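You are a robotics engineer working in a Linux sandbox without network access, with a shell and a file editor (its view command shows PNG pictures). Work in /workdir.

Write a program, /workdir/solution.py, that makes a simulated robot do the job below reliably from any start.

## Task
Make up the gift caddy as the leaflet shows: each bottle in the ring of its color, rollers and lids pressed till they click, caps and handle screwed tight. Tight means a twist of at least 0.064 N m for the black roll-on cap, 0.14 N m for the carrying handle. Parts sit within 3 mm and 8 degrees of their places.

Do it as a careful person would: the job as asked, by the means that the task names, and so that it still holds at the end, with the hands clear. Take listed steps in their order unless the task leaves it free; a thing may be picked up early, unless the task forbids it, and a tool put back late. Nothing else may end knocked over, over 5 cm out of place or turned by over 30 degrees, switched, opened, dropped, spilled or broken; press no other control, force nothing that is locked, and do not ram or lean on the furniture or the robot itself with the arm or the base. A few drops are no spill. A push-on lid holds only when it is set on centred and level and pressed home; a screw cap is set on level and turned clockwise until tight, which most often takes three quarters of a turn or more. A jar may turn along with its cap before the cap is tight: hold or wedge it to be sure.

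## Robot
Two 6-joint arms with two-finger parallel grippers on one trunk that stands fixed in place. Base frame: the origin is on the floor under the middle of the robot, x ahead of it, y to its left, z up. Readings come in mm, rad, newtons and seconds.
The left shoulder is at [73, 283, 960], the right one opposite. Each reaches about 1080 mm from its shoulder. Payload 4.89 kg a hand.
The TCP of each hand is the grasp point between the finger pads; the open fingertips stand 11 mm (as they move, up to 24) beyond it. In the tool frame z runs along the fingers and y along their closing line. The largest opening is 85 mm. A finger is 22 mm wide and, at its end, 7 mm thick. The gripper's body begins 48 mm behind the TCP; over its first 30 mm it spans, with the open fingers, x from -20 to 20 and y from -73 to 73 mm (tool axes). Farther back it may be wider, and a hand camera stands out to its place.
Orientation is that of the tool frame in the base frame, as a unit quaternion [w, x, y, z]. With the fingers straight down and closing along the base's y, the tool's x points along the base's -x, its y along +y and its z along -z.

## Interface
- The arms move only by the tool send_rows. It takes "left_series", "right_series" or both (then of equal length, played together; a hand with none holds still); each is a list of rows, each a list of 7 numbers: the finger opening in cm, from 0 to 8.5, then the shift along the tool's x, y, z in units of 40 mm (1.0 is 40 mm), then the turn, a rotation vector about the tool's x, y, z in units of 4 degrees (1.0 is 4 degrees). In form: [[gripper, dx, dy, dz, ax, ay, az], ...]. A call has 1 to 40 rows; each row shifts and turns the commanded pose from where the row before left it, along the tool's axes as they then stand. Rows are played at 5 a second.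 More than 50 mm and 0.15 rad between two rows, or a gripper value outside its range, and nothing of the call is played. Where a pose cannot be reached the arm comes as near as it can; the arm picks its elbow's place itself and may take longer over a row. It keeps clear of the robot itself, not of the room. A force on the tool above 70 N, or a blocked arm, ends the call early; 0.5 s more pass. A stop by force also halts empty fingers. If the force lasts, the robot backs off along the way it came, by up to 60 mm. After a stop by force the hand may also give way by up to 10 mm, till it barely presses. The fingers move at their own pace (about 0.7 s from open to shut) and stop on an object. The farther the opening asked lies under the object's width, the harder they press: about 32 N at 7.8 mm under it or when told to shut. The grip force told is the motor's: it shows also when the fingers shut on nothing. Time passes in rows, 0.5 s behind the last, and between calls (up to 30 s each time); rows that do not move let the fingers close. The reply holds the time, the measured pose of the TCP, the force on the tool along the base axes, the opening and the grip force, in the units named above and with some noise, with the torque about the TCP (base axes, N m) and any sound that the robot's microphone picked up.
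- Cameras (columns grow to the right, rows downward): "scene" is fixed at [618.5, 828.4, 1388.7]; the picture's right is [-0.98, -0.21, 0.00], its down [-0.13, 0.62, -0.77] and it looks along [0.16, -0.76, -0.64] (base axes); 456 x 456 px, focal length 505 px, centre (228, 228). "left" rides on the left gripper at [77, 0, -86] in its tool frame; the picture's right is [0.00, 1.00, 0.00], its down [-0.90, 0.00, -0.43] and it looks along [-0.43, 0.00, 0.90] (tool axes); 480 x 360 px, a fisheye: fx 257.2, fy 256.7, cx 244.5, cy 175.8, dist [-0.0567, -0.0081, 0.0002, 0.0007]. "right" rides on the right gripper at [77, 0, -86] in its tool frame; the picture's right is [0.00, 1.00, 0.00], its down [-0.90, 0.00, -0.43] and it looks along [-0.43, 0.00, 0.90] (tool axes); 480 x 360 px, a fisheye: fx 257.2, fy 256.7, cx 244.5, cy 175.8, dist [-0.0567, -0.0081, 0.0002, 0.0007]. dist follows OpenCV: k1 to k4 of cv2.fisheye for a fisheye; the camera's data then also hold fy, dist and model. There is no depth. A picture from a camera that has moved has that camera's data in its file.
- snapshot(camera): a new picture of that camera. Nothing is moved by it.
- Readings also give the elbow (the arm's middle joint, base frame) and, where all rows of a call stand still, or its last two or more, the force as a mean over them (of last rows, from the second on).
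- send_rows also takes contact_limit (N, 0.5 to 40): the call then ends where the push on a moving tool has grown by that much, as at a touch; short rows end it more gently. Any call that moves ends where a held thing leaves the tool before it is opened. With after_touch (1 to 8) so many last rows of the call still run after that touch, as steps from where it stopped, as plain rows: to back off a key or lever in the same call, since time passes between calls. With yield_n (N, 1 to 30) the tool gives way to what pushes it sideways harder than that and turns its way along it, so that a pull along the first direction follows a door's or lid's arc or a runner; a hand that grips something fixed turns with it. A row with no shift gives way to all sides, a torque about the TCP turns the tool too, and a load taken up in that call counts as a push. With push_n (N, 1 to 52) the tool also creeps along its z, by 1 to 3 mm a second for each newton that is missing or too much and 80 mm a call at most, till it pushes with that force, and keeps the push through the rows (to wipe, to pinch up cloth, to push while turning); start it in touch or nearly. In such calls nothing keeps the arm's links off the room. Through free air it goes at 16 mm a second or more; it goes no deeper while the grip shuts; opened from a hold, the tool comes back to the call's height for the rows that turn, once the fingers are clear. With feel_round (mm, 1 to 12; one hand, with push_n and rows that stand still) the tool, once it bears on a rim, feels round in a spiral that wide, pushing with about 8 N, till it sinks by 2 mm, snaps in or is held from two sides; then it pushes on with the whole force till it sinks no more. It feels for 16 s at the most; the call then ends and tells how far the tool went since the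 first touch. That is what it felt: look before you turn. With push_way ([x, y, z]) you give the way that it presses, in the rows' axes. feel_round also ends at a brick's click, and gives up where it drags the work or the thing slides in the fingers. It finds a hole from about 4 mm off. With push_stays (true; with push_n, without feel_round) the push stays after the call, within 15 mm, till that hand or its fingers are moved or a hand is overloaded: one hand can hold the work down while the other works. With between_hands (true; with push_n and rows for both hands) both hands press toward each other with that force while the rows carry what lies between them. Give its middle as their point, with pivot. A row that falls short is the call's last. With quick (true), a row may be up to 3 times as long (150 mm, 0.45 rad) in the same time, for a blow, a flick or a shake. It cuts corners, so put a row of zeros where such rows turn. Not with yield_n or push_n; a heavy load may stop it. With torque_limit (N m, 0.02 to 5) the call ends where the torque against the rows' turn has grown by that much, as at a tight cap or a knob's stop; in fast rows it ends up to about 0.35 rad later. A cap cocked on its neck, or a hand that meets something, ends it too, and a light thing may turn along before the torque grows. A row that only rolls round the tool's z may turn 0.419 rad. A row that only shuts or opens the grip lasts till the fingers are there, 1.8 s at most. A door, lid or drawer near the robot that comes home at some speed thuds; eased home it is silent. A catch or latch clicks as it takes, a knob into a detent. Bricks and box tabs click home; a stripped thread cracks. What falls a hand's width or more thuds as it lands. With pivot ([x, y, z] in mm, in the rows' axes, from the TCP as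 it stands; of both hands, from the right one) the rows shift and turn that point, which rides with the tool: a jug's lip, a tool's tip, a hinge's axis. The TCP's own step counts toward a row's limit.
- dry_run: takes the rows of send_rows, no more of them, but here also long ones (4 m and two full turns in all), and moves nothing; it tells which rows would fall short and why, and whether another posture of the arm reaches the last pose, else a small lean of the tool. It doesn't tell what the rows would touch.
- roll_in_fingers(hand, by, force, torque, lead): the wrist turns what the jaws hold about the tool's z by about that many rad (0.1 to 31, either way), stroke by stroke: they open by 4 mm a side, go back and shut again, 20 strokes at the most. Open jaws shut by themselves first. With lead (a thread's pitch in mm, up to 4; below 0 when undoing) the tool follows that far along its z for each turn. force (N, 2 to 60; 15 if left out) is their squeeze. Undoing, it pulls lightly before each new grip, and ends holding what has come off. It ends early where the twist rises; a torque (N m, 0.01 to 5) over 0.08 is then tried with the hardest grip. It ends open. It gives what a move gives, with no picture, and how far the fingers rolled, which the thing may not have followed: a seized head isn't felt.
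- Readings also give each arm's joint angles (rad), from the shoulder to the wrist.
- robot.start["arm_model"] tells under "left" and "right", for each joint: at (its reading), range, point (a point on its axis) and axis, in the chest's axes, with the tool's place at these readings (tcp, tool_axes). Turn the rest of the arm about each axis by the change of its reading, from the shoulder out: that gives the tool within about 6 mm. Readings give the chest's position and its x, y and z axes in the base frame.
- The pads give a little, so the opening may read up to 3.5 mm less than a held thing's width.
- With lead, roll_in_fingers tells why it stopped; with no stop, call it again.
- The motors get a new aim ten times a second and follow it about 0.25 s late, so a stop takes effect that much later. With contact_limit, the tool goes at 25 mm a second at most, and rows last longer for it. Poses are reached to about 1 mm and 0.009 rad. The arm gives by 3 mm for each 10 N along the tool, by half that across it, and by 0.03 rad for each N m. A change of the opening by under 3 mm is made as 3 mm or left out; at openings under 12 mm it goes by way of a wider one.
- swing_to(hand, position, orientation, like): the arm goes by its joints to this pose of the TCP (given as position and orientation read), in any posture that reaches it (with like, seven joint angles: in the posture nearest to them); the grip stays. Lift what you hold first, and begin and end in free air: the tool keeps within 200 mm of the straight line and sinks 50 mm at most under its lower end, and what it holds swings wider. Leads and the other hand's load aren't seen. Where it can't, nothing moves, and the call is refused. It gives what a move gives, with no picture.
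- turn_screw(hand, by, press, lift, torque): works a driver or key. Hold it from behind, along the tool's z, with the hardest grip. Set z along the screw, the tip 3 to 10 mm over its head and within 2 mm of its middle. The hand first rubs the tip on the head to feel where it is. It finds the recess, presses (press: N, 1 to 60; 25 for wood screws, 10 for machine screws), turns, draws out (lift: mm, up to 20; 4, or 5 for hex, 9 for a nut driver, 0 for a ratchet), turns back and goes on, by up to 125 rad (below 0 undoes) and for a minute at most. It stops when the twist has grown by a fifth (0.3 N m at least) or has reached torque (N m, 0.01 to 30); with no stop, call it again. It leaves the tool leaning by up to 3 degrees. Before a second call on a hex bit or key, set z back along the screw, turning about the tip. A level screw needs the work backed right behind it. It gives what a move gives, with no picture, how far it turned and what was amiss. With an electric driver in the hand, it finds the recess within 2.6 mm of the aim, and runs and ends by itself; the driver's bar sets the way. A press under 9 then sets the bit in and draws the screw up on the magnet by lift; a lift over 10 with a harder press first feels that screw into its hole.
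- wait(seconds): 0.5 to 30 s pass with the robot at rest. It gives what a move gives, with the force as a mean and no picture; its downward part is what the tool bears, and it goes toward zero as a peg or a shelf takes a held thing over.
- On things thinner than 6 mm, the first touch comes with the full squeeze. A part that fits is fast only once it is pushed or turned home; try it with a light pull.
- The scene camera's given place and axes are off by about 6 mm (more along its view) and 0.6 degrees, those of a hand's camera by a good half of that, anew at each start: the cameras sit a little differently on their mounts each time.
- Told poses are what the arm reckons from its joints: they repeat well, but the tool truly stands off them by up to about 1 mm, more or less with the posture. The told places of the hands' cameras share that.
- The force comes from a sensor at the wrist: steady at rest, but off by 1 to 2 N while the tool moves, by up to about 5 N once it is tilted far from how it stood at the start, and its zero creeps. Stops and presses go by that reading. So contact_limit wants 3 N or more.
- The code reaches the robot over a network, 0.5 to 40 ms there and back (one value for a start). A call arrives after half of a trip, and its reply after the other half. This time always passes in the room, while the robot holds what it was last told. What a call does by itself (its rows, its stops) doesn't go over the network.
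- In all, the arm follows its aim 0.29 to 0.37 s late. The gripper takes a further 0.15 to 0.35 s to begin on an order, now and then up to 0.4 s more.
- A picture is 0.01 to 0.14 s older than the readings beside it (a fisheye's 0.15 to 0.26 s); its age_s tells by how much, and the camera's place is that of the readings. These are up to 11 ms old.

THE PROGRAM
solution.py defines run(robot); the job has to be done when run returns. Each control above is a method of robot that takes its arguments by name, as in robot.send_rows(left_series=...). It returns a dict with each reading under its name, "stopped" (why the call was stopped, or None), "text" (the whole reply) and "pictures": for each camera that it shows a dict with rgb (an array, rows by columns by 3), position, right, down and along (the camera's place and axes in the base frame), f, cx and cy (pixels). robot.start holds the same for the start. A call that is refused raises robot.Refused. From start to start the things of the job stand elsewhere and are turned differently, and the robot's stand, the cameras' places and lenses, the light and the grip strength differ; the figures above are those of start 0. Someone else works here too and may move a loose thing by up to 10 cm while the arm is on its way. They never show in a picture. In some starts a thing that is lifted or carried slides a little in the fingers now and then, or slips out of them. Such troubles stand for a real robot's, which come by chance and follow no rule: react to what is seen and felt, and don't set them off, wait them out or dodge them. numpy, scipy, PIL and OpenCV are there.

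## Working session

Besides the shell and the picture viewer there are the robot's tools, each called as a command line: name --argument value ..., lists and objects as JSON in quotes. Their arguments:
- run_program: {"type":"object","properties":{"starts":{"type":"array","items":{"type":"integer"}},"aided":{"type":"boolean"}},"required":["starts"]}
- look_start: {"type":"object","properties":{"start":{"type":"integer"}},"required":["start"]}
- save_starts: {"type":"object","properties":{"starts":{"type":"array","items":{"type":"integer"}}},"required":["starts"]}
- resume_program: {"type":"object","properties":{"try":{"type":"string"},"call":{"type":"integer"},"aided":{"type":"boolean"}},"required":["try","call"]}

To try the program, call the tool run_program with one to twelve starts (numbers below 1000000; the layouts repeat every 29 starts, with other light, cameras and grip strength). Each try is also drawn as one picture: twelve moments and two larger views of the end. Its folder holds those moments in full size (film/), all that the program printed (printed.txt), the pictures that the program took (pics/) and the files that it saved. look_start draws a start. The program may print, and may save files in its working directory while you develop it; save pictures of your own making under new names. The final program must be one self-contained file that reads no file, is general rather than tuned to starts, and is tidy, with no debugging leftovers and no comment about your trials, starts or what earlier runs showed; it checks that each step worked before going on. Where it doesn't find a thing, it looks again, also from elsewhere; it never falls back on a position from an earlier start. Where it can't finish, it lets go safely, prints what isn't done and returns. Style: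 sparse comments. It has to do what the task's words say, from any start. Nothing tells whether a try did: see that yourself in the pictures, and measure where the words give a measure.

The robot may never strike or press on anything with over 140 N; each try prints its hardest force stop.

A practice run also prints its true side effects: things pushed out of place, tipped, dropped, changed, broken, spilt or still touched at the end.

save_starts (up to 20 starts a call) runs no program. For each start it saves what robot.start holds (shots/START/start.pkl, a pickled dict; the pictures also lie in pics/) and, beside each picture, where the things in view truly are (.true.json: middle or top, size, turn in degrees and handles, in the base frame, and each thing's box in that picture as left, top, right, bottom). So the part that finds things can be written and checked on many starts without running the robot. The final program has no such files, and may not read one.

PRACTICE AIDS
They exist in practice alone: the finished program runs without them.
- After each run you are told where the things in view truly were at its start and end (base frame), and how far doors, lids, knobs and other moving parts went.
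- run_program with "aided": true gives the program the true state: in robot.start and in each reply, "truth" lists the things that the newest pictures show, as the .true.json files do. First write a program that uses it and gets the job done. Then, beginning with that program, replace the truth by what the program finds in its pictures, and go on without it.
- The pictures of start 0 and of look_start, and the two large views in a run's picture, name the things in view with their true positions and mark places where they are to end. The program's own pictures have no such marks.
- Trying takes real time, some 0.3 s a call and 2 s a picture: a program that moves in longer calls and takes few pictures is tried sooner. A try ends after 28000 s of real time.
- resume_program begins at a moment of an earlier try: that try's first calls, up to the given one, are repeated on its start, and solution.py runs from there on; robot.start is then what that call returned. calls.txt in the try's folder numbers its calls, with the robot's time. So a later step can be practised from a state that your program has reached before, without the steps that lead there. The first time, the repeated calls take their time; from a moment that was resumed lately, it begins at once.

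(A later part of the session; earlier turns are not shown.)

```bash
cd /workdir && cat src/d_plan.py src/e_robot.py
```

```text
# ---------------------------------------------------------------- planning

SOLID = np.dtype([("p", "f4", 3), ("R", "f4", (3, 3)), ("half", "f4", 3), ("round", "?"), ("extent", "f4", 3)])
Grasp = namedtuple("Grasp", "p R width cost")
Stance = namedtuple("Stance", "cost p R opening")
Plan = namedtuple("Plan", "cost grasp stances")
Strokes = namedtuple("Strokes", "cost grasp first last")

# Where the pads may close on a part: from height, to height, width.
GRIPS = {
    "bottle": [(0, 57, 26)], "roller": [(8, 17.5, 16)], "cap": [(0, 31, 25.6)], "pot": [(0, 35, 44)],
    "lid": [(0, 12, 49.5)], "dipper": [(63.5, 84.5, 22), (0, 62, 9.2)], "handle": [(17, 112, 12), (118, 131, 31)],
}
STANDOFF, HOVER, TRAVEL_ROOM, STROKE_PLAY = 55.0, 40.0, 20.0, 10.0
CRUISE = TABLE + 105
SPINS = turn(UP * (np.arange(24) * np.pi / 12)[:, None])


def solid(p, R, half, is_round=False):
    return np.array([(p, R, half, is_round, abs(R) @ half)], SOLID)


def box(low, high):
    return solid(np.add(low, high) / 2, np.eye(3), np.subtract(high, low) / 2)


def solids_of(thing):
    def post(at, low, high, radius):
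        return solid(thing.at([*at, (low + high) / 2]), thing.R, [radius, radius, (high - low) / 2], True)

    if thing.kind in PARTS:
        return np.hstack([post((0, 0), cut[0][0], cut[-1][0], max(r for _, r in cut)) for cut in PROFILES[thing.kind]])
    if thing.kind == "leaflet":
        x, z = LEAFLET[1]
        R = thing.R @ turn([0, np.arctan2(x, z), 0])
        return solid(thing.at([x / 2, 0, z / 2]) + R[:, 0] * 34, R, [40, LEAFLET_HALF_WIDTH + 12, np.hypot(x, z) / 2 + 12])
    size = CADDY_SIZE if thing.kind == "caddy" else BOARD_SIZE
    return np.hstack([solid(thing.p, thing.R, size)] + [
        post(at, size[2], size[2] + height, radius) for at, radius, height in STANDS.get(thing.kind, ())])


def room(balls, solids, others=None, most=TRAVEL_ROOM + 5):
    """The least distance from each set of balls to the solids and to other balls."""
    flat = np.ascontiguousarray(balls.reshape(-1, 4).T, np.float32)
    centres, radii = flat[:3], flat[3]
    low, high = (centres - radii).min(1) - most, (centres + radii).max(1) + most
    least = radii + most
    for p, R, half, is_round, _ in solids[((solids["p"] + solids["extent"] > low)
                                           & (solids["p"] - solids["extent"] < high)).all(1)]:
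        off = abs(R.T @ centres - (p @ R)[:, None])
        if is_round:
            off[1] = np.sqrt(off[0] ** 2 + off[1] ** 2)
            off, half = off[1:], half[1:]
        off = np.maximum(off - half[:, None], 0)
        least = np.minimum(least, np.sqrt((off * off).sum(0)))
    if others is not None:
        near = others[((others[:, :3] + others[:, 3:] > low) & (others[:, :3] - others[:, 3:] < high)).all(1)]
        if len(near):
            least = np.minimum(least, (cdist(centres.T, near[:, :3]) - near[:, 3]).min(1))
    return (least - radii).reshape(balls.shape[:-1]).min(-1)


def skin(part):
    """Small balls that cover a part."""
    rings = [(h, np.interp(h, *zip(*cut))) for cut in PROFILES[part.kind]
             for h in np.linspace(cut[0][0], cut[-1][0], 2 + int(cut[-1][0] - cut[0][0]) // 12)]
    points = part.at(lathe(rings)[::2])
    return np.column_stack([points, np.ones(len(points))])


def sweep_room(arm, p, R, sweep, solids, others=None):
    """The room along short straight moves, each (opening, back along the tool, up), and the joints' margin."""
    at = np.array([p - R[..., 2] * back + UP * up for _, back, up in sweep])
    q, margin = arm.joints(at, np.broadcast_to(R, at.shape + (3,)))
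    hand = np.array([carry(hand_balls(round(opening)), here, R) for (opening, _, _), here in zip(sweep, at)])
    groups = hand[..., :-BODY_BALLS, :], hand[..., -BODY_BALLS:, :], arm.balls(q)
    return np.min([room(balls, solids, others, 8) for balls in groups], (0, 1)), margin.min(0)


def strain(clear, margin):
    """A cost that grows as the room or the joints' margin shrinks."""
    cost = 2 / np.clip(clear + 0.5, 0.1, 8) + 0.05 / np.clip(margin + 0.02, 0.01, 0.3)
    return np.where((clear > 0.4) & (margin > 0.01), cost, np.inf)


@lru_cache
def grasps(kind):
    """Tool poses in the part's frame. Each stands for all its turns about the part's axis."""
    found, own = {}, solids_of(Thing(kind, np.zeros(3), np.eye(3)))
    for low, high, width in GRIPS[kind]:
        tip, line = fingertip(width), np.arange(low, high, 0.25)[:, None] * UP
        for lean in rad(np.arange(-180, 180, 15)):
            R = downward(0, lean)
            shallow = (width / 2 - 1.8 - PAD_HALF_WIDTH * abs(np.cos(lean))) / max(abs(np.sin(lean)), 0.1)
            heights = np.arange(low - 3, high + 5, max(2, (high - low) / 8))
            for depth, height in itertools.product({np.clip(shallow, -6, 12), 6, 12}, heights):
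                p = UP * height - R[:, 2] * (tip - depth)
                x, _, z = ((line - p) @ R).T
                contact = np.sum((abs(x) < PAD_HALF_WIDTH) & (z < tip) & (z > tip - PAD_LENGTH)) / 4
                if contact > 6.5 and room(carry(hand_balls(round(width) + 3), p, R), own) > 0.8:
                    cost = 10 / min(contact, 22) + abs(height - LENGTH[kind] / 2) / 200
                    found[lean, *np.round(p)] = Grasp(p, R, width, cost)
    return [*found.values(), *pinches(kind)]


def pinches(kind):
    """Grasps from end to end or on the slant, to get a short part out of a corner."""
    corners = np.array([(0, side * r, h) for cut in PROFILES[kind] for h, r in cut for side in (-1, 1)])
    for slant in rad([30, 45, 60, 90] if kind == "roller" else [90] * (LENGTH[kind] < 40)):
        tilted = turn([slant, 0, 0])
        reach = corners @ tilted[:, 1]
        ends, width = corners[[reach.argmin(), reach.argmax()]], round(np.ptp(reach))
        middle = ends.mean(0) if slant < 1.5 else UP * LENGTH[kind] / 2
        for lean, aside in itertools.product(np.arange(12 if slant < 1.5 else 1) * np.pi / 6, (-6, -3, 0, 3, 6)):
            R = tilted @ turn([0, lean, 0])
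            depth = min(RADIUS[kind] - 2.5, 12)
            yield Grasp(middle + R @ [aside, 0, depth - fingertip(width)], R, width, 3.5 - slant + abs(aside) / 6)


def grasp_of(load, width):
    """The grasp by which a hand holds its load, which is given in the tool's frame."""
    return Grasp(-load.p @ load.R, load.R.T, width, 0.0)


class Station:
    """The ways in which an arm can take a part from one pose, or leave it there."""

    def __init__(self, arm, part, solids, choice=None, others=None, rise=HOVER):
        self.arm, self.solids, self.others, self.rise, self.known = arm, solids, others, rise, {}
        self.grasps = choice or grasps(part.kind)
        spins = part.R @ SPINS
        self.p = part.p + np.einsum("sij,gj->gsi", spins, [grasp.p for grasp in self.grasps])
        self.R = spins @ np.array([grasp.R for grasp in self.grasps])[:, None]
        self.ease, self.least = np.full((2, *self.p.shape[:2]), np.inf)
        widths = np.array([[grasp.width] for grasp in self.grasps])
        for width in np.unique(widths):
            able = (widths == width) & (self.R[..., 2, 2] < -0.15)
            p, R, balls = self.p[able], self.R[able], hand_balls(round(width))
            if able.any():
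                q, margin = arm.joints(p, R)
                tips = balls[(balls[:, 2] > fingertip(width) - 8) & (balls[:, 0] != 0)]
                clear = np.minimum(room(carry(tips, p, R), solids, most=8), room(carry(balls[-3:], p, R), solids, most=8))
                self.ease[able] = 2 * (1 + R[:, 2, 2]) + 0.05 * abs(q[:, 5])
                self.least[able] = self.ease[able] + strain(clear, margin)

    def stance(self, index):
        """The best way to stand with one grasp, if there is any."""
        if index not in self.known:
            width, best, order = self.grasps[index].width, None, np.argsort(self.least[index])
            for spins in np.split(order, 6):
                spins = spins[self.least[index, spins] < (best.cost - 0.1 if best else np.inf)]
                if not len(spins):
                    break
                p, R = self.p[index, spins], self.R[index, spins]
                shut = self.check(p, R, [(width, 0, self.rise * f) for f in (0, 0.35, 1)])
                for play in (18, 10, 5) if np.isfinite(strain(*shut)).any() else ():
                    clear, margin = np.minimum(shut, self.check(p, R, [
                        (width + play, back, 0) for back in (0, 12, 28, STANDOFF)]))
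                    costs = self.ease[index, spins] + strain(np.minimum(clear, play / 2), margin)
                    i = costs.argmin()
                    if costs[i] < (best.cost if best else np.inf):
                        best = Stance(costs[i], p[i], R[i], width + play)
            self.known[index] = best
        return self.known[index]

    def check(self, p, R, sweep):
        return sweep_room(self.arm, p, R, sweep, self.solids, self.others)


def best_plan(*stations, limit=12.0):
    """The grasp that serves all the stations best, with its stance at each."""
    bounds = sum(station.least.min(1) for station in stations) + [grasp.cost for grasp in stations[0].grasps]
    best = None
    for count, index in enumerate(np.argsort(bounds)):
        if bounds[index] + 0.01 * count >= limit:
            break
        if all(station.stance(index) for station in stations):
            grasp, stances = stations[0].grasps[index], [station.stance(index) for station in stations]
            cost = grasp.cost + sum(stance.cost for stance in stances)
            if cost < limit:
                best, limit = Plan(cost, grasp, stances), cost
    return best


def resting_poses(part, spot):
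    """The ways in which a part can be left on a spot of the table."""
    kind = part.kind
    standing = [part.moved(spot, np.eye(3))] * (kind in ("bottle", "cap", "pot", "lid"))
    return standing + [part.moved(spot + UP * RADIUS[kind] - axis * LENGTH[kind] / 2, upright(axis))
                       for axis in heading(np.arange(8) * np.pi / 4)]


# How a seated bottle is held while its cap is turned.
HOLDS = [Grasp(UP * height - downward(0, lean)[:, 2] * (fingertip(26) - 10), downward(0, lean), 26, 0)
         for lean in rad([62, 68, 74, 80]) for height in (34, 44)]


def presses(kind):
    """Poses of the shut fingertips on the middle of a part's top."""
    found = []
    for lean in rad([0, 10, -10, 20, -20, 30, -30]):
        R = downward(0, lean)
        edge = -np.sign(R[2, 0]) * (kind == "lid" and lean != 0) * PAD_HALF_WIDTH
        found.append(Grasp(UP * LENGTH[kind] - R @ [edge, 0, fingertip(0)], R, 0, 3 * abs(lean)))
    return found


def strokes(arm, part, solids, others):
    """The best way to screw a part down in strokes, clockwise from the first angle to the last."""
    angles = -np.arange(48) * np.pi / 24
    spins, best = part.R @ turn(UP * angles[:, None]), None
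    low, high, width = GRIPS[part.kind][-1]
    for lean in rad([0, 15, -15, 30, -30]):
        R = downward(0, lean)
        depth = min(high - low + 3, 20)
        grasp = Grasp(UP * (high - depth) - R[:, 2] * (fingertip(width) - 3 * abs(lean)), R, width, 4 * abs(lean))
        sweep = [(width, 0, -5), (width + STROKE_PLAY, 0, 0), (width + STROKE_PLAY, 0, HOVER)]
        clear, margin = sweep_room(arm, part.p + spins @ grasp.p, spins @ grasp.R, sweep, solids, others)
        costs = np.tile(strain(clear - 2, margin - 0.02), 2)
        for first, count in itertools.product(range(48), (4, 6, 9, 12, 16, 22, 30, 40)):
            cost = grasp.cost + costs[first:first + count + 1].max() + 16 / count
            if cost < (best.cost if best else np.inf):
                best = Strokes(cost, grasp, angles[first], angles[first] + count * angles[1])
    return best


def lookouts(arm, target, distances):
    """Tool poses whose camera sees the target clear of the fingers, with their eyes and joints."""
    yaw, pitch, distance = np.array(list(itertools.product(
        np.arange(16) * np.pi / 8, rad(np.arange(-60, 76, 15)), distances))).T
    R = turn(UP * yaw[:, None]) @ turn([0, -1, 0] * pitch[:, None]) @ downward()
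    lean = CAMERA_LEAN - rad(6)
    eye = target - R @ [-np.sin(lean), 0, np.cos(lean)] * distance[:, None]
    p = eye - R @ CAMERA_AT
    q, margin = arm.joints(p, R)
    able = margin > 0.06
    return p[able], R[able], eye[able], q[able]


def route(arm, start, goal, balls, solids, others):
    """Legs of joint angles from one pose to another. The balls are given in the tool frame."""
    def legs(*stops):
        return [np.linspace(a, b, 2 + int(max(abs(b - a).max() / 0.04, norm(arm.pose(a)[0] - arm.pose(b)[0]) / 12)))
                for a, b in zip(stops, stops[1:])]

    def free(way, rising):
        q = np.vstack(way)
        p, R = arm.pose(q)
        margin, hand = arm.joints(p, R)[1], carry(balls, p, R)
        lowest = (hand[..., 2] - hand[..., 3]).min(1)
        floor = np.minimum(*(lowest[end] + 3 * rising * (norm((p - p[end])[:, :2]) - 15) - 3 for end in (0, -1)))
        if margin.min() < min(0, margin[0], margin[-1]) - 1e-6 or (lowest < np.minimum(floor, CRUISE)).any():
            return False
        clear = np.minimum(room(hand, solids, others), room(arm.balls(q), solids, others))
        need = np.minimum(*(clear[end] + rising * norm(p - p[end]) - 1 for end in (0, -1)))
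        return (clear >= np.minimum(need, TRAVEL_ROOM)).all()

    def raised(p, R, height):
        places = p + UP * height + unit((arm.base - p) * [1, 1, 0]) * np.arange(0, 120, 10)[:, None]
        q, margin = arm.joints(places, np.tile(R, (len(places), 1, 1)))
        return q[(margin > 0.02).argmax()]

    first, last = arm.joints(*start)[0], arm.joints(*goal)[0]
    tries = [()]
    for height in (0, 30, 60, 100, 150, 210):
        level = max(start[0][2], goal[0][2]) + height
        a, b = raised(*start, level - start[0][2]), raised(*goal, level - goal[0][2])
        tries += [(a,), (b,), (a, b)]
    random = np.random.default_rng(0)
    for _ in range(40):
        a, b = raised(*start, random.uniform(0, 150)), raised(*goal, random.uniform(0, 150))
        tries.append((a, a + (b - a) * random.random(6) + random.normal(0, 0.2, 6) - [0, 0.25, -0.3, 0, 0, 0], b))
    for rising, vias in itertools.product((0.25, 0), tries):
        way = legs(first, *vias, last)
        if free(way, rising):
            return [leg for leg in way if abs(leg[0] - leg[-1]).max() > 1e-4]
    return None
# ---------------------------------------------------------------- the hands

ROW_SHIFT, ROW_TURN, SQUEEZE = 45.0, 0.14, 8.0


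class Link:
    """The robot, with its latest readings and a count of the clicks that it has heard."""

    def __init__(self, robot):
        self.robot, self.readings, self.clicks = robot, dict(robot.start), 0

    def call(self, control, **arguments):
        try:
            reply = getattr(self.robot, control)(**arguments)
        except self.robot.Refused as refusal:
            raise Trouble(f"a call was refused: {refusal}") from None
        self.readings.update(reply)
        self.clicks += any(sound in str(reply.get("heard")) for sound in ("snap", "click"))
        return reply


class Hand:
    """An arm with its gripper and camera. p and R are the pose last asked for; the load is in the tool's frame."""

    def __init__(self, link, name, net):
        self.link, self.name, self.net = link, name, net
        self.arm = Arm(link.robot.start, name)
        self.mount = Thing("mount", np.zeros(3), np.eye(3))
        self.opening, self.load, self.busy = min(self.width, 85.0), None, False
        self.sync()

    def reading(self, name):
        return np.array(self.link.readings[f"{self.name}_{name}"], float)

    @property
    def width(self):
        return float(np.clip(self.reading("gripper_width"), 0, 86))

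    def measured(self):
        return self.reading("position"), Rotation.from_quat(self.reading("orientation")[[1, 2, 3, 0]]).as_matrix()

    def sync(self):
        self.p, self.R = self.measured()

    def holds(self):
        return self.reading("grasp_force") > 8 and self.width > self.opening + 3

    def carried(self):
        p, R = self.measured()
        return self.load.moved(p + R @ self.load.p, R @ self.load.R)

    def take(self, part):
        p, R = self.measured()
        self.load = part.moved((part.p - p) @ R, R.T @ part.R)

    def shape(self, opening=None):
        """Balls in the tool frame that cover the hand and its load, now and at another opening."""
        openings = {round(min(width, 85)) for width in (self.width, self.width if opening is None else opening)}
        return np.vstack([*map(hand_balls, openings), *([skin(self.load)] if self.load else [])])

    def body(self, *poses):
        """Balls that cover the arm, as it stands or at the given poses."""
        return np.vstack([balls for p, R in poses or [(self.p, self.R)]
                          for balls in (carry(self.shape(), p, R), self.arm.balls(self.arm.joints(p, R)[0]))])

    def play(self, poses, rest=0, **limits):
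        """Goes through the poses, one a row, and rests for some rows. Tells whether a limit ended it."""
        poses = poses + [poses[-1]] * rest
        for first in range(0, len(poses), 40):
            rows = []
            for p, R in poses[first:first + 40]:
                shift, twist = (p - self.p) @ self.R / 40, np.degrees(turn_of(self.R.T @ R)) / 4
                rows.append([round(float(value), 6) for value in (self.opening / 10, *shift, *twist)])
                self.p, self.R = p, R
            try:
                stopped = self.link.call("send_rows", **{self.name + "_series": rows}, **limits)["stopped"]
            except Trouble:
                self.sync()
                raise
            if stopped:
                self.sync()
            if self.load and not self.holds():
                raise Trouble(f"the {self.load.kind} slipped out of the fingers")
            if stopped and not limits:
                raise Trouble(stopped)
            if stopped:
                return True
        return False

    def move(self, p, R=None, step=ROW_SHIFT / 2, rest=0, **limits):
        twist = turn_of(self.R.T @ (self.R if R is None else R))
        count = int(max(norm(p - self.p) / step, norm(twist) / ROW_TURN)) + 1
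        return self.play([(self.p + (p - self.p) * f, self.R @ turn(twist * f))
                          for f in np.arange(1, count + 1) / count], rest, **limits)

    def settle(self, p, R=None):
        """Goes to a pose in free air and takes out what is left of the miss."""
        R = self.R if R is None else R
        for _ in range(2):
            self.move(p, R, rest=2)
            self.sync()
            if norm(self.p - p) < 0.25 and norm(turn_of(self.R.T @ R)) < 0.004:
                break

    def follow(self, legs):
        poses = [(self.p, self.R)]
        for leg in legs:
            p, R = self.arm.pose(leg)
            effort = np.maximum(norm(np.diff(p, axis=0)) / ROW_SHIFT,
                                norm(turn_of(np.swapaxes(R[:-1], 1, 2) @ R[1:])) / ROW_TURN)
            run = np.r_[0, np.cumsum(effort + 1e-9)]
            # The last row of each leg is a short one, so that the arm does not cut the corner.
            ease = min(0.3, run[-1] / 2)
            marks = np.r_[np.linspace(0, run[-1] - ease, 2 + int(run[-1] - ease))[1:], run[-1]]
            share = np.interp(marks, run, np.linspace(0, 1, len(run)))
            poses += zip(*self.arm.pose(leg[0] + (leg[-1] - leg[0]) * share[:, None]))
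        self.play(poses[1:] or poses, rest=2)
        self.sync()

    def grip(self, opening):
        self.opening = float(np.clip(opening, 0, 85))
        self.play([(self.p, self.R)], rest=2)

    def push(self):
        """The upward force on the tool. It is exact after rows of rest."""
        return self.reading("mean force")[2]

    def view(self, picture):
        return View(picture, self.mount, segment(np.asarray(picture["rgb"]), self.net))

    def look(self):
        return self.view(self.link.call("snapshot", camera=self.name)["pictures"][self.name])
```

```bash
cd /workdir && cat src/f_scene.py dev/harness.py build.py
```

```text
# ---------------------------------------------------------------- what is known of the table

Site = namedtuple("Site", "kind at colour")
# Heights of a part's foot over the table: where it meets its seat, where it is let go, and where it ends.
Seat = namedtuple("Seat", "mouth release home host")
SEATS = {
    "bottle": Seat(24.8, 9.8, 9, None), "roller": Seat(83, 78.5, 76, "bottle"), "cap": Seat(97, 76.6, 71.5, "bottle"),
    "pot": Seat(24.8, 9.8, 9, None), "lid": Seat(44, 37.5, 35.5, "pot"),
    "dipper": Seat(24.8, 9.8, 9, None), "handle": Seat(24.8, 18.2, 11.5, None),
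}
SITES = ([Site(kind, at, colour) for kind in PARTS[:3] for at, colour in zip(RINGS, COLOURS)]
         + [Site(kind, at, None) for kind in ("pot", "lid") for at in WELLS]
         + [Site("dipper", DIPPER_HOLE, None), Site("handle", INSERT, None)])
COUNT = {kind: sum(site.kind == kind for site in SITES) for kind in PARTS}

CELL = 10
GRID = np.stack(np.meshgrid(np.arange(450.0, 1250, CELL), np.arange(-850.0, 850, CELL), TABLE, indexing="ij"), -1)[:, :, 0]
REACH = (600, 1050), (-600, 600)


def top_view(views, *channels):
    """For each cell of the table's plane, the share of the views that show one of the channels there."""
    total = weight = 0
    for view in views:
        cover, *shares = view.read(GRID, "cover", *channels)
        near = (cover < 0.5) / norm(GRID - view.eye) ** 4
        total, weight = total + near * sum(shares), weight + near
    return total / (weight + 1e-13)


def witnessed(part, views):
    return sum(good > 0.5 * count > 3 for good, count in (support(part, view) for view in views))


def rested(part, views):
    """The part, set level if it plainly stands or lies flat on the table or on a board."""
    if LENGTH[part.kind] > 50 and part.axis[2] < -0.7:
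        part = fit(flipped(part), views)
    tilt, doubt = np.arcsin(np.clip(part.axis[2], -1, 1)), rad({"roller": 20, "pot": 4, "lid": 4}.get(part.kind, 7))
    if abs(tilt) > np.pi / 2 - doubt:
        axis, height = UP * np.sign(tilt), LENGTH[part.kind] / 2
    elif abs(tilt) < doubt and part.kind not in ("dipper", "handle"):
        axis, height = unit(part.axis * [1, 1, 0]), RADIUS[part.kind]
    else:
        return part
    for level in (TABLE, TABLE + BOARD_SIZE[2]):
        if abs(part.middle[2] - height - level) < 3:
            middle = np.r_[part.middle[:2], level + height]
            part = part.moved(middle - axis * LENGTH[part.kind] / 2, upright(axis))
            return fit(part, views, slack((5, 5, 1e-3), 1e-4, 1), (3, 2, 2))
    return part


class Scene:
    def __init__(self, wall):
        self.caddy, self.boards, self.leaflet, self.bare = None, [], None, None
        self.loose, self.seated = {}, {}
        # Till the table has been seen, the hands stay high, near, and no farther right than they began.
        self.bounds = np.hstack([box((560, -1500, 0), (1500, 1500, TABLE + 155)),
                                 box((950, -1500, 0), (1500, 1500, 1100)), box((-500, -1500, 0), (1500, wall, 2500))])

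    def seat(self, site, height=None):
        """The part as it sits on a site, or as it would with its foot at some height."""
        local = self.seated.get(site, np.r_[site.at, SEATS[site.kind].home])
        hidden = {"roller": SEATS["roller"].mouth, "cap": 0, "lid": 0}.get(site.kind, CADDY_SIZE[2])
        foot = self.caddy.at(local if height is None else [*local[:2], height])
        return Thing(site.kind, foot, np.eye(3), site.colour, self.caddy.p[2] + hidden)

    def solids(self, *without):
        things = [self.caddy, self.leaflet, *self.boards, *self.loose]
        things += [self.seat(site) for site in self.seated if site not in without]
        return np.hstack([self.bounds] + [solids_of(thing) for thing in things if thing and thing not in without])

    def find_caddy(self, views):
        caddy = find_flat("caddy", views, REACH)
        if agreement(caddy, facing(caddy.p, views) or views) < 0.12:
            raise Trouble("the caddy was not seen")
        self.caddy = caddy

    def track_caddy(self, views):
        """Follows the caddy's small moves, and tells whether it is still about there."""
        caddy = fit(self.caddy.moved(self.caddy.p, self.caddy.R), views, slack((5, 5, 0.1), 1e-4, 0.05), (14, 9, 6, 4, 3, 2))
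        if agreement(caddy, views) > 0.4:
            self.caddy = caddy
        return self.caddy is caddy

    def survey(self, views):
        """Finds the table, the wall along its right edge, the leaflet, the boards and the parts."""
        top = top_view(views, "table", "board")
        table = cv2.morphologyEx((top > 0.6).astype(np.uint8), cv2.MORPH_OPEN, np.ones((3, 3))) > 0
        front, right = GRID[table.sum(1) > 15, 0, 0].min() - CELL, GRID[0, table.sum(0) > 8, 1].min()
        self.bare = (top > 0.5) | (top_view(views, "caddy", "stand") > 0.3)
        self.bounds = np.hstack([box((front, -1500, 0), (1500, 1500, TABLE)),
                                 box((-500, -1500, 0), (1500, right + 5, 2500)),
                                 box((-500, -1500, 0), (front + 30, right + 35, 2500))])
        self.leaflet = find_leaflet(GRID[top_view(views, "leaflet") > 0.6], views)
        self.boards = find_boards(GRID[top_view(views, "board") > 0.5], views)
        self.refresh(views)

    def refresh(self, views, centre=None, radius=130):
        """Brings the loose parts up to date, everywhere or round a point."""
        def near(point):
            return centre is None or norm((point - centre)[:2]) < radius

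        for part in list(self.loose):
            seen = facing(part.middle, views)
            if near(part.middle) and len(seen) > 1:
                again = fit(part.moved(part.p, part.R), seen, slack(1, 0.05), (5, 3, 2))
                good, count = np.sum([support(again, view) for view in seen], 0)
                if good < 0.35 * count - 3:
                    del self.loose[part]
        for kind in PARTS:
            known = [part for part in [*self.loose, *map(self.seat, self.seated)] if part.kind == kind]
            for part in find_parts(kind, views, known, near):
                self.enter(part, facing(part.middle, views, 8))

    def enter(self, part, views):
        """Enters a loose part, unless better ones leave no room for it."""
        part = rested(part, views)
        if part.kind == "bottle":
            part.colour = COLOURS[colour_votes(part.at(SHAPES["bottle"][1].inner), views).argmax()]
        self.loose[part] = merit(part, views)
        kept = {}
        for other in sorted(self.loose, key=self.loose.get, reverse=True):
            rivals = [thing for thing in [*kept, *map(self.seat, self.seated)] if clash(other, thing)]
            if not rivals and (self.loose[other] > 0.9 or sum(thing.kind == other.kind for thing in [*kept, *self.seated])
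                               < COUNT[other.kind]):
                kept[other] = self.loose[other]
        self.loose = kept
        return part

    def examine(self, part, views):
        """The part's pose from close views, or None if it is gone."""
        self.loose.pop(part, None)
        tries = [fit(part.moved(part.p, part.R), views), fit(flipped(part), views),
                 part_near(part.kind, [part.middle], views)]
        best = max(tries, key=lambda thing: merit(thing, views) + 0.03 * (thing is tries[0]))
        if witnessed(best, views) < 2 or norm(best.middle - part.middle) > 25:
            return None
        best = self.enter(best, views)
        return best if best in self.loose else None

    def spots(self, part, centre):
        """A few free, level places for a part, well apart from each other."""
        solids, size, options = self.solids(part), LENGTH[part.kind] / 2 + 40, []
        cells = GRID.reshape(-1, 3)
        bare = self.bare.ravel() | (cdist(cells[:, :2], [part.middle[:2]])[:, 0] < LENGTH[part.kind] / 2)
        inland = cv2.distanceTransform(bare.reshape(self.bare.shape).astype(np.uint8), cv2.DIST_L2, 5).ravel() * CELL
        on_board = np.max([(BOARD_SIZE - abs(board.local(cells)))[:, :2].min(1) for board in self.boards] or [0 * inland], 0)
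        for level, space in ((TABLE, inland - 5), (TABLE + BOARD_SIZE[2], np.minimum(inland, 1.6 * on_board))):
            places = np.column_stack([cells[:, :2], np.tile([level + 6, 0], (len(cells), 1))])[:, None]
            above = solids[solids["p"][:, 2] + solids["extent"][:, 2] > level + 3]
            space = np.minimum(space, room(places, above, most=size))
            options += [(space[i] - 0.06 * norm(cells[i, :2] - centre), np.r_[cells[i, :2], level])
                        for i in np.flatnonzero(space > size - 22)]
        chosen = []
        for _, spot in sorted(options, key=lambda option: -option[0]):
            if len(chosen) < 4 and all(norm(spot - other) > 70 for other in chosen):
                chosen.append(spot)
        return chosen


def clash(thing, other):
    if thing.kind == other.kind:
        return overlap(thing, other)
    return any(room(np.r_[a.middle, 0][None], solids_of(b)) <= 0 for a, b in ((thing, other), (other, thing)))


def find_leaflet(cells, views):
    if len(cells) < 40:
        return None
    foot = cells[cells[:, 0] < np.percentile(cells[:, 0], 2) + 60]
    tries = [fit(Thing("leaflet", [foot[:, 0].min() + 10, foot[:, 1].mean() + aside, TABLE], np.eye(3)), views,
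                 slack((50, 50, 0.01), 1e-4, 0.3), (30, 25, 20, 14, 10, 6, 4)) for aside in (-60, 0, 60)]
    return max(tries, key=lambda thing: agreement(thing, views))


def find_boards(cells, views):
    boards = []
    while len(boards) < len(STANDS) and len(cells) > 150:
        crowd = cdist(cells, cells) < BOARD_SIZE[0] * 1.3
        group = cells[crowd[crowd.sum(1).argmax()]]
        centre, _, degrees = cv2.minAreaRect(group[:, :2].astype(np.float32))
        near = facing(np.r_[centre, TABLE], views, 10) or views
        tries = [fit(Thing(kind, [*centre, TABLE], turn(UP * rad(degrees + 90 * quarter))), near,
                     slack((50, 50, 0.01), 1e-4, 1), (14, 10, 6, 4, 3, 2)) for kind in STANDS for quarter in range(4)]
        boards.append(max(tries, key=lambda thing: merit(thing, near)))
        cells = cells[(abs(boards[-1].local(cells)) - BOARD_SIZE)[:, :2].max(1) > 25]
    return boards
# ---- development harness
import pickle,time,traceback,sys
BLIND=False; UPTO=None
LOG=[]; JOB=[None]; T0=time.time()
def say(*a): print('%6.1f'%JOB[0].link.readings['t'],*[np.round(x,2).tolist() if isinstance(x,(np.ndarray,np.floating)) else x for x in a],flush=True)
_uid=itertools.count()
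def dumpthing(t):
    if t is None: return None
    if not hasattr(t,'uid'): t.uid=next(_uid)
    return (t.kind,t.p.copy(),t.R.copy(),t.colour,t.uid)
def model():
    j=JOB[0]; s=j.scene
    return dict(caddy=dumpthing(s.caddy),boards=[*map(dumpthing,s.boards)],leaflet=dumpthing(s.leaflet),loose=[*map(dumpthing,s.loose)],seated={tuple(k):v.copy() for k,v in s.seated.items()},
        loads={h.name:dumpthing(h.load) for h in j.hands},mounts={h.name:(h.mount.p.copy(),h.mount.R.copy()) for h in j.hands},done=[tuple(k) for k in j.done],bounds=s.bounds.copy())
def event(what,**k): LOG.append(dict(event=what,t=JOB[0].link.readings['t'],model=model(),state={k:v for k,v in JOB[0].link.readings.items() if k not in('pictures','text','truth')},**k))
def _look(self):
    st={k:v for k,v in self.link.readings.items() if k not in('pictures','text','truth')}
    r=self.link.call('snapshot',camera=self.name); pic=r['pictures'][self.name]; d=dict(pic); d.pop('rgb')
    tag=[f.name for f in traceback.extract_stack()[:-1] if f.name in('survey','find','fetch','pick','insert','confirm','press','screw','regain_caddy','put_down','audit')]
    LOG.append(dict(d,event='look',hand=self.name,tag=tag[-1] if tag else '',n=r.get('taken'),t=st['t'],state=st,model=model(),truth=r.get('truth')))
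    return self.view(pic)
Hand.look=_look
def wrap(cls,name,before=None,after=None):
    old=getattr(cls,name)
    def new(self,*a,**k):
        b=before(self,*a,**k) if before else None
        r=old(self,*a,**k)
        if after: after(self,b,r,*a,**k)
        return r
    setattr(cls,name,new)
def lean_of(R): return round(float(np.degrees(np.arccos(np.clip(-R[2,2],-1,1)))))
wrap(Job,'advance',lambda s,site:say('--',title(site),site.at,'real %.0f cpu %.0f'%(time.time()-T0,time.process_time())))
wrap(Job,'pick',lambda s,h,part,p,R,w:(say('pick',h.name,part.kind,np.round(part.middle,1),part.axis,'lean',lean_of(R),'open',h.opening),event('pick',hand=h.name,part=dumpthing(part))),lambda s,b,r,h,*a:say(' got',h.width))
wrap(Job,'let_go',lambda s,h,o:event('let_go',hand=h.name))
wrap(Job,'put_down',None,lambda s,b,r,h,site:say('put down',np.round(list(s.scene.loose)[-1].middle),list(s.scene.loose)[-1].axis))
wrap(Job,'recover',lambda s,t:(say('TROUBLE',t),event('trouble',text=str(t))))
wrap(Job,'survey',None,lambda s,b,r,*a:(say('survey',s.scene.caddy.p,{k:sum(p.kind==k for p in s.scene.loose) for k in PARTS},[(b.kind,np.round(b.p[:2])) for b in s.scene.boards],s.scene.leaflet and np.round(s.scene.leaflet.p),'wall',s.scene.bounds['p'][1,1]+s.scene.bounds['half'][1,1],[h.mount.p.round(1) for h in s.hands]),event('survey')))
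wrap(Job,'read_load',lambda s,h,v:h.load,lambda s,b,r,h,v:(say(' load dp',h.load.p-b.p,'da %.1f'%np.degrees(np.arccos(np.clip(h.load.axis@b.axis,-1,1))),'agree %.2f'%agreement(h.carried(),[v])),event('read_load',hand=h.name)))
wrap(Job,'gauge',lambda s,h,site,v:(h.load,s.scene.seat(site).p),lambda s,b,r,h,site,v:(say(' gauge dp',h.load.p-b[0].p,'target',(r-b[1])[:2],'agree',np.array([agreement(t,[u]) for t in(h.carried(),s.scene.caddy) for u in v])),event('gauge',hand=h.name,site=tuple(site),wmount=(v[1].mount.p,v[1].mount.R))))
_call=Link.call
def call(self,control,**k):
    r=_call(self,control,**k); self.n=getattr(self,'n',0)+1
    if control!='snapshot':
        h=[h for h in HANDS if h+'_series' in k][0]; f=sys._getframe(1); names=[]
        while f: names.append(f.f_code.co_name); f=f.f_back
        fine=any(n in names for n in('press','stroke')) and 'travel' not in names and 'settle' not in names or names[2]=='insert' and 'contact_limit' in k
        if r['stopped'] or r.get('heard') or fine: say('   #%d'%self.n,names[2],h[0],r[h+'_position'],'F',r.get(h+'_mean force',r[h+'_force']),'Tz',r[h+'_torque'][2],'w',r[h+'_gripper_width'],r.get('heard') or '',(r['stopped'] or '')[:70])
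    return r
Link.call=call
def run(robot):
    if BLIND:
        Job.read_load=lambda s,h,v:event('read_load',hand=h.name); Job.confirm=lambda s,*a:None
        def gauge(s,h,site,v):
            s.scene.track_caddy(v); event('gauge',hand=h.name,site=tuple(site)); return s.scene.seat(site).p*[1,1,0]
        Job.gauge=gauge
    job=JOB[0]=Job(robot)
    if UPTO:
        old=job.next_site; job.next_site=lambda kind:old(kind) if kind in UPTO else None
    try:
        try: job.work()
        except Exception: traceback.print_exc(file=sys.stdout)
        job.finish()
    finally:
        event('end'); pickle.dump(LOG,open('log.pkl','wb')); say('real %.0f cpu %.0f'%(time.time()-T0,time.process_time()))
import sys,glob,pickle,lzma,base64,numpy as np
net=pickle.load(open(sys.argv[1],'rb')); raw=b''
for W,b in net:
    sc=(np.abs(W).max(0)/127+1e-12).astype('<f4'); raw+=np.array(W.shape,'<u2').tobytes()+sc.tobytes()+b.astype('<f4').tobytes()+np.rint(W/sc).astype('i1').tobytes()
t=base64.b85encode(lzma.compress(raw,preset=9)).decode()
src='\n\n'.join(open(f).read() for f in sorted(glob.glob('/workdir/src/[a-y]_*.py')))
src+='\n\n# The weights of the net in segment().\nWEIGHTS = """\n'+'\n'.join(t[i:i+120] for i in range(0,len(t),120))+'\n"""\n'
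for extra in sys.argv[2:]: src+='\n'+(open(extra).read() if extra.endswith('.py') else extra)+'\n'
open('/workdir/solution.py','w').write(src); print(len(src))
```

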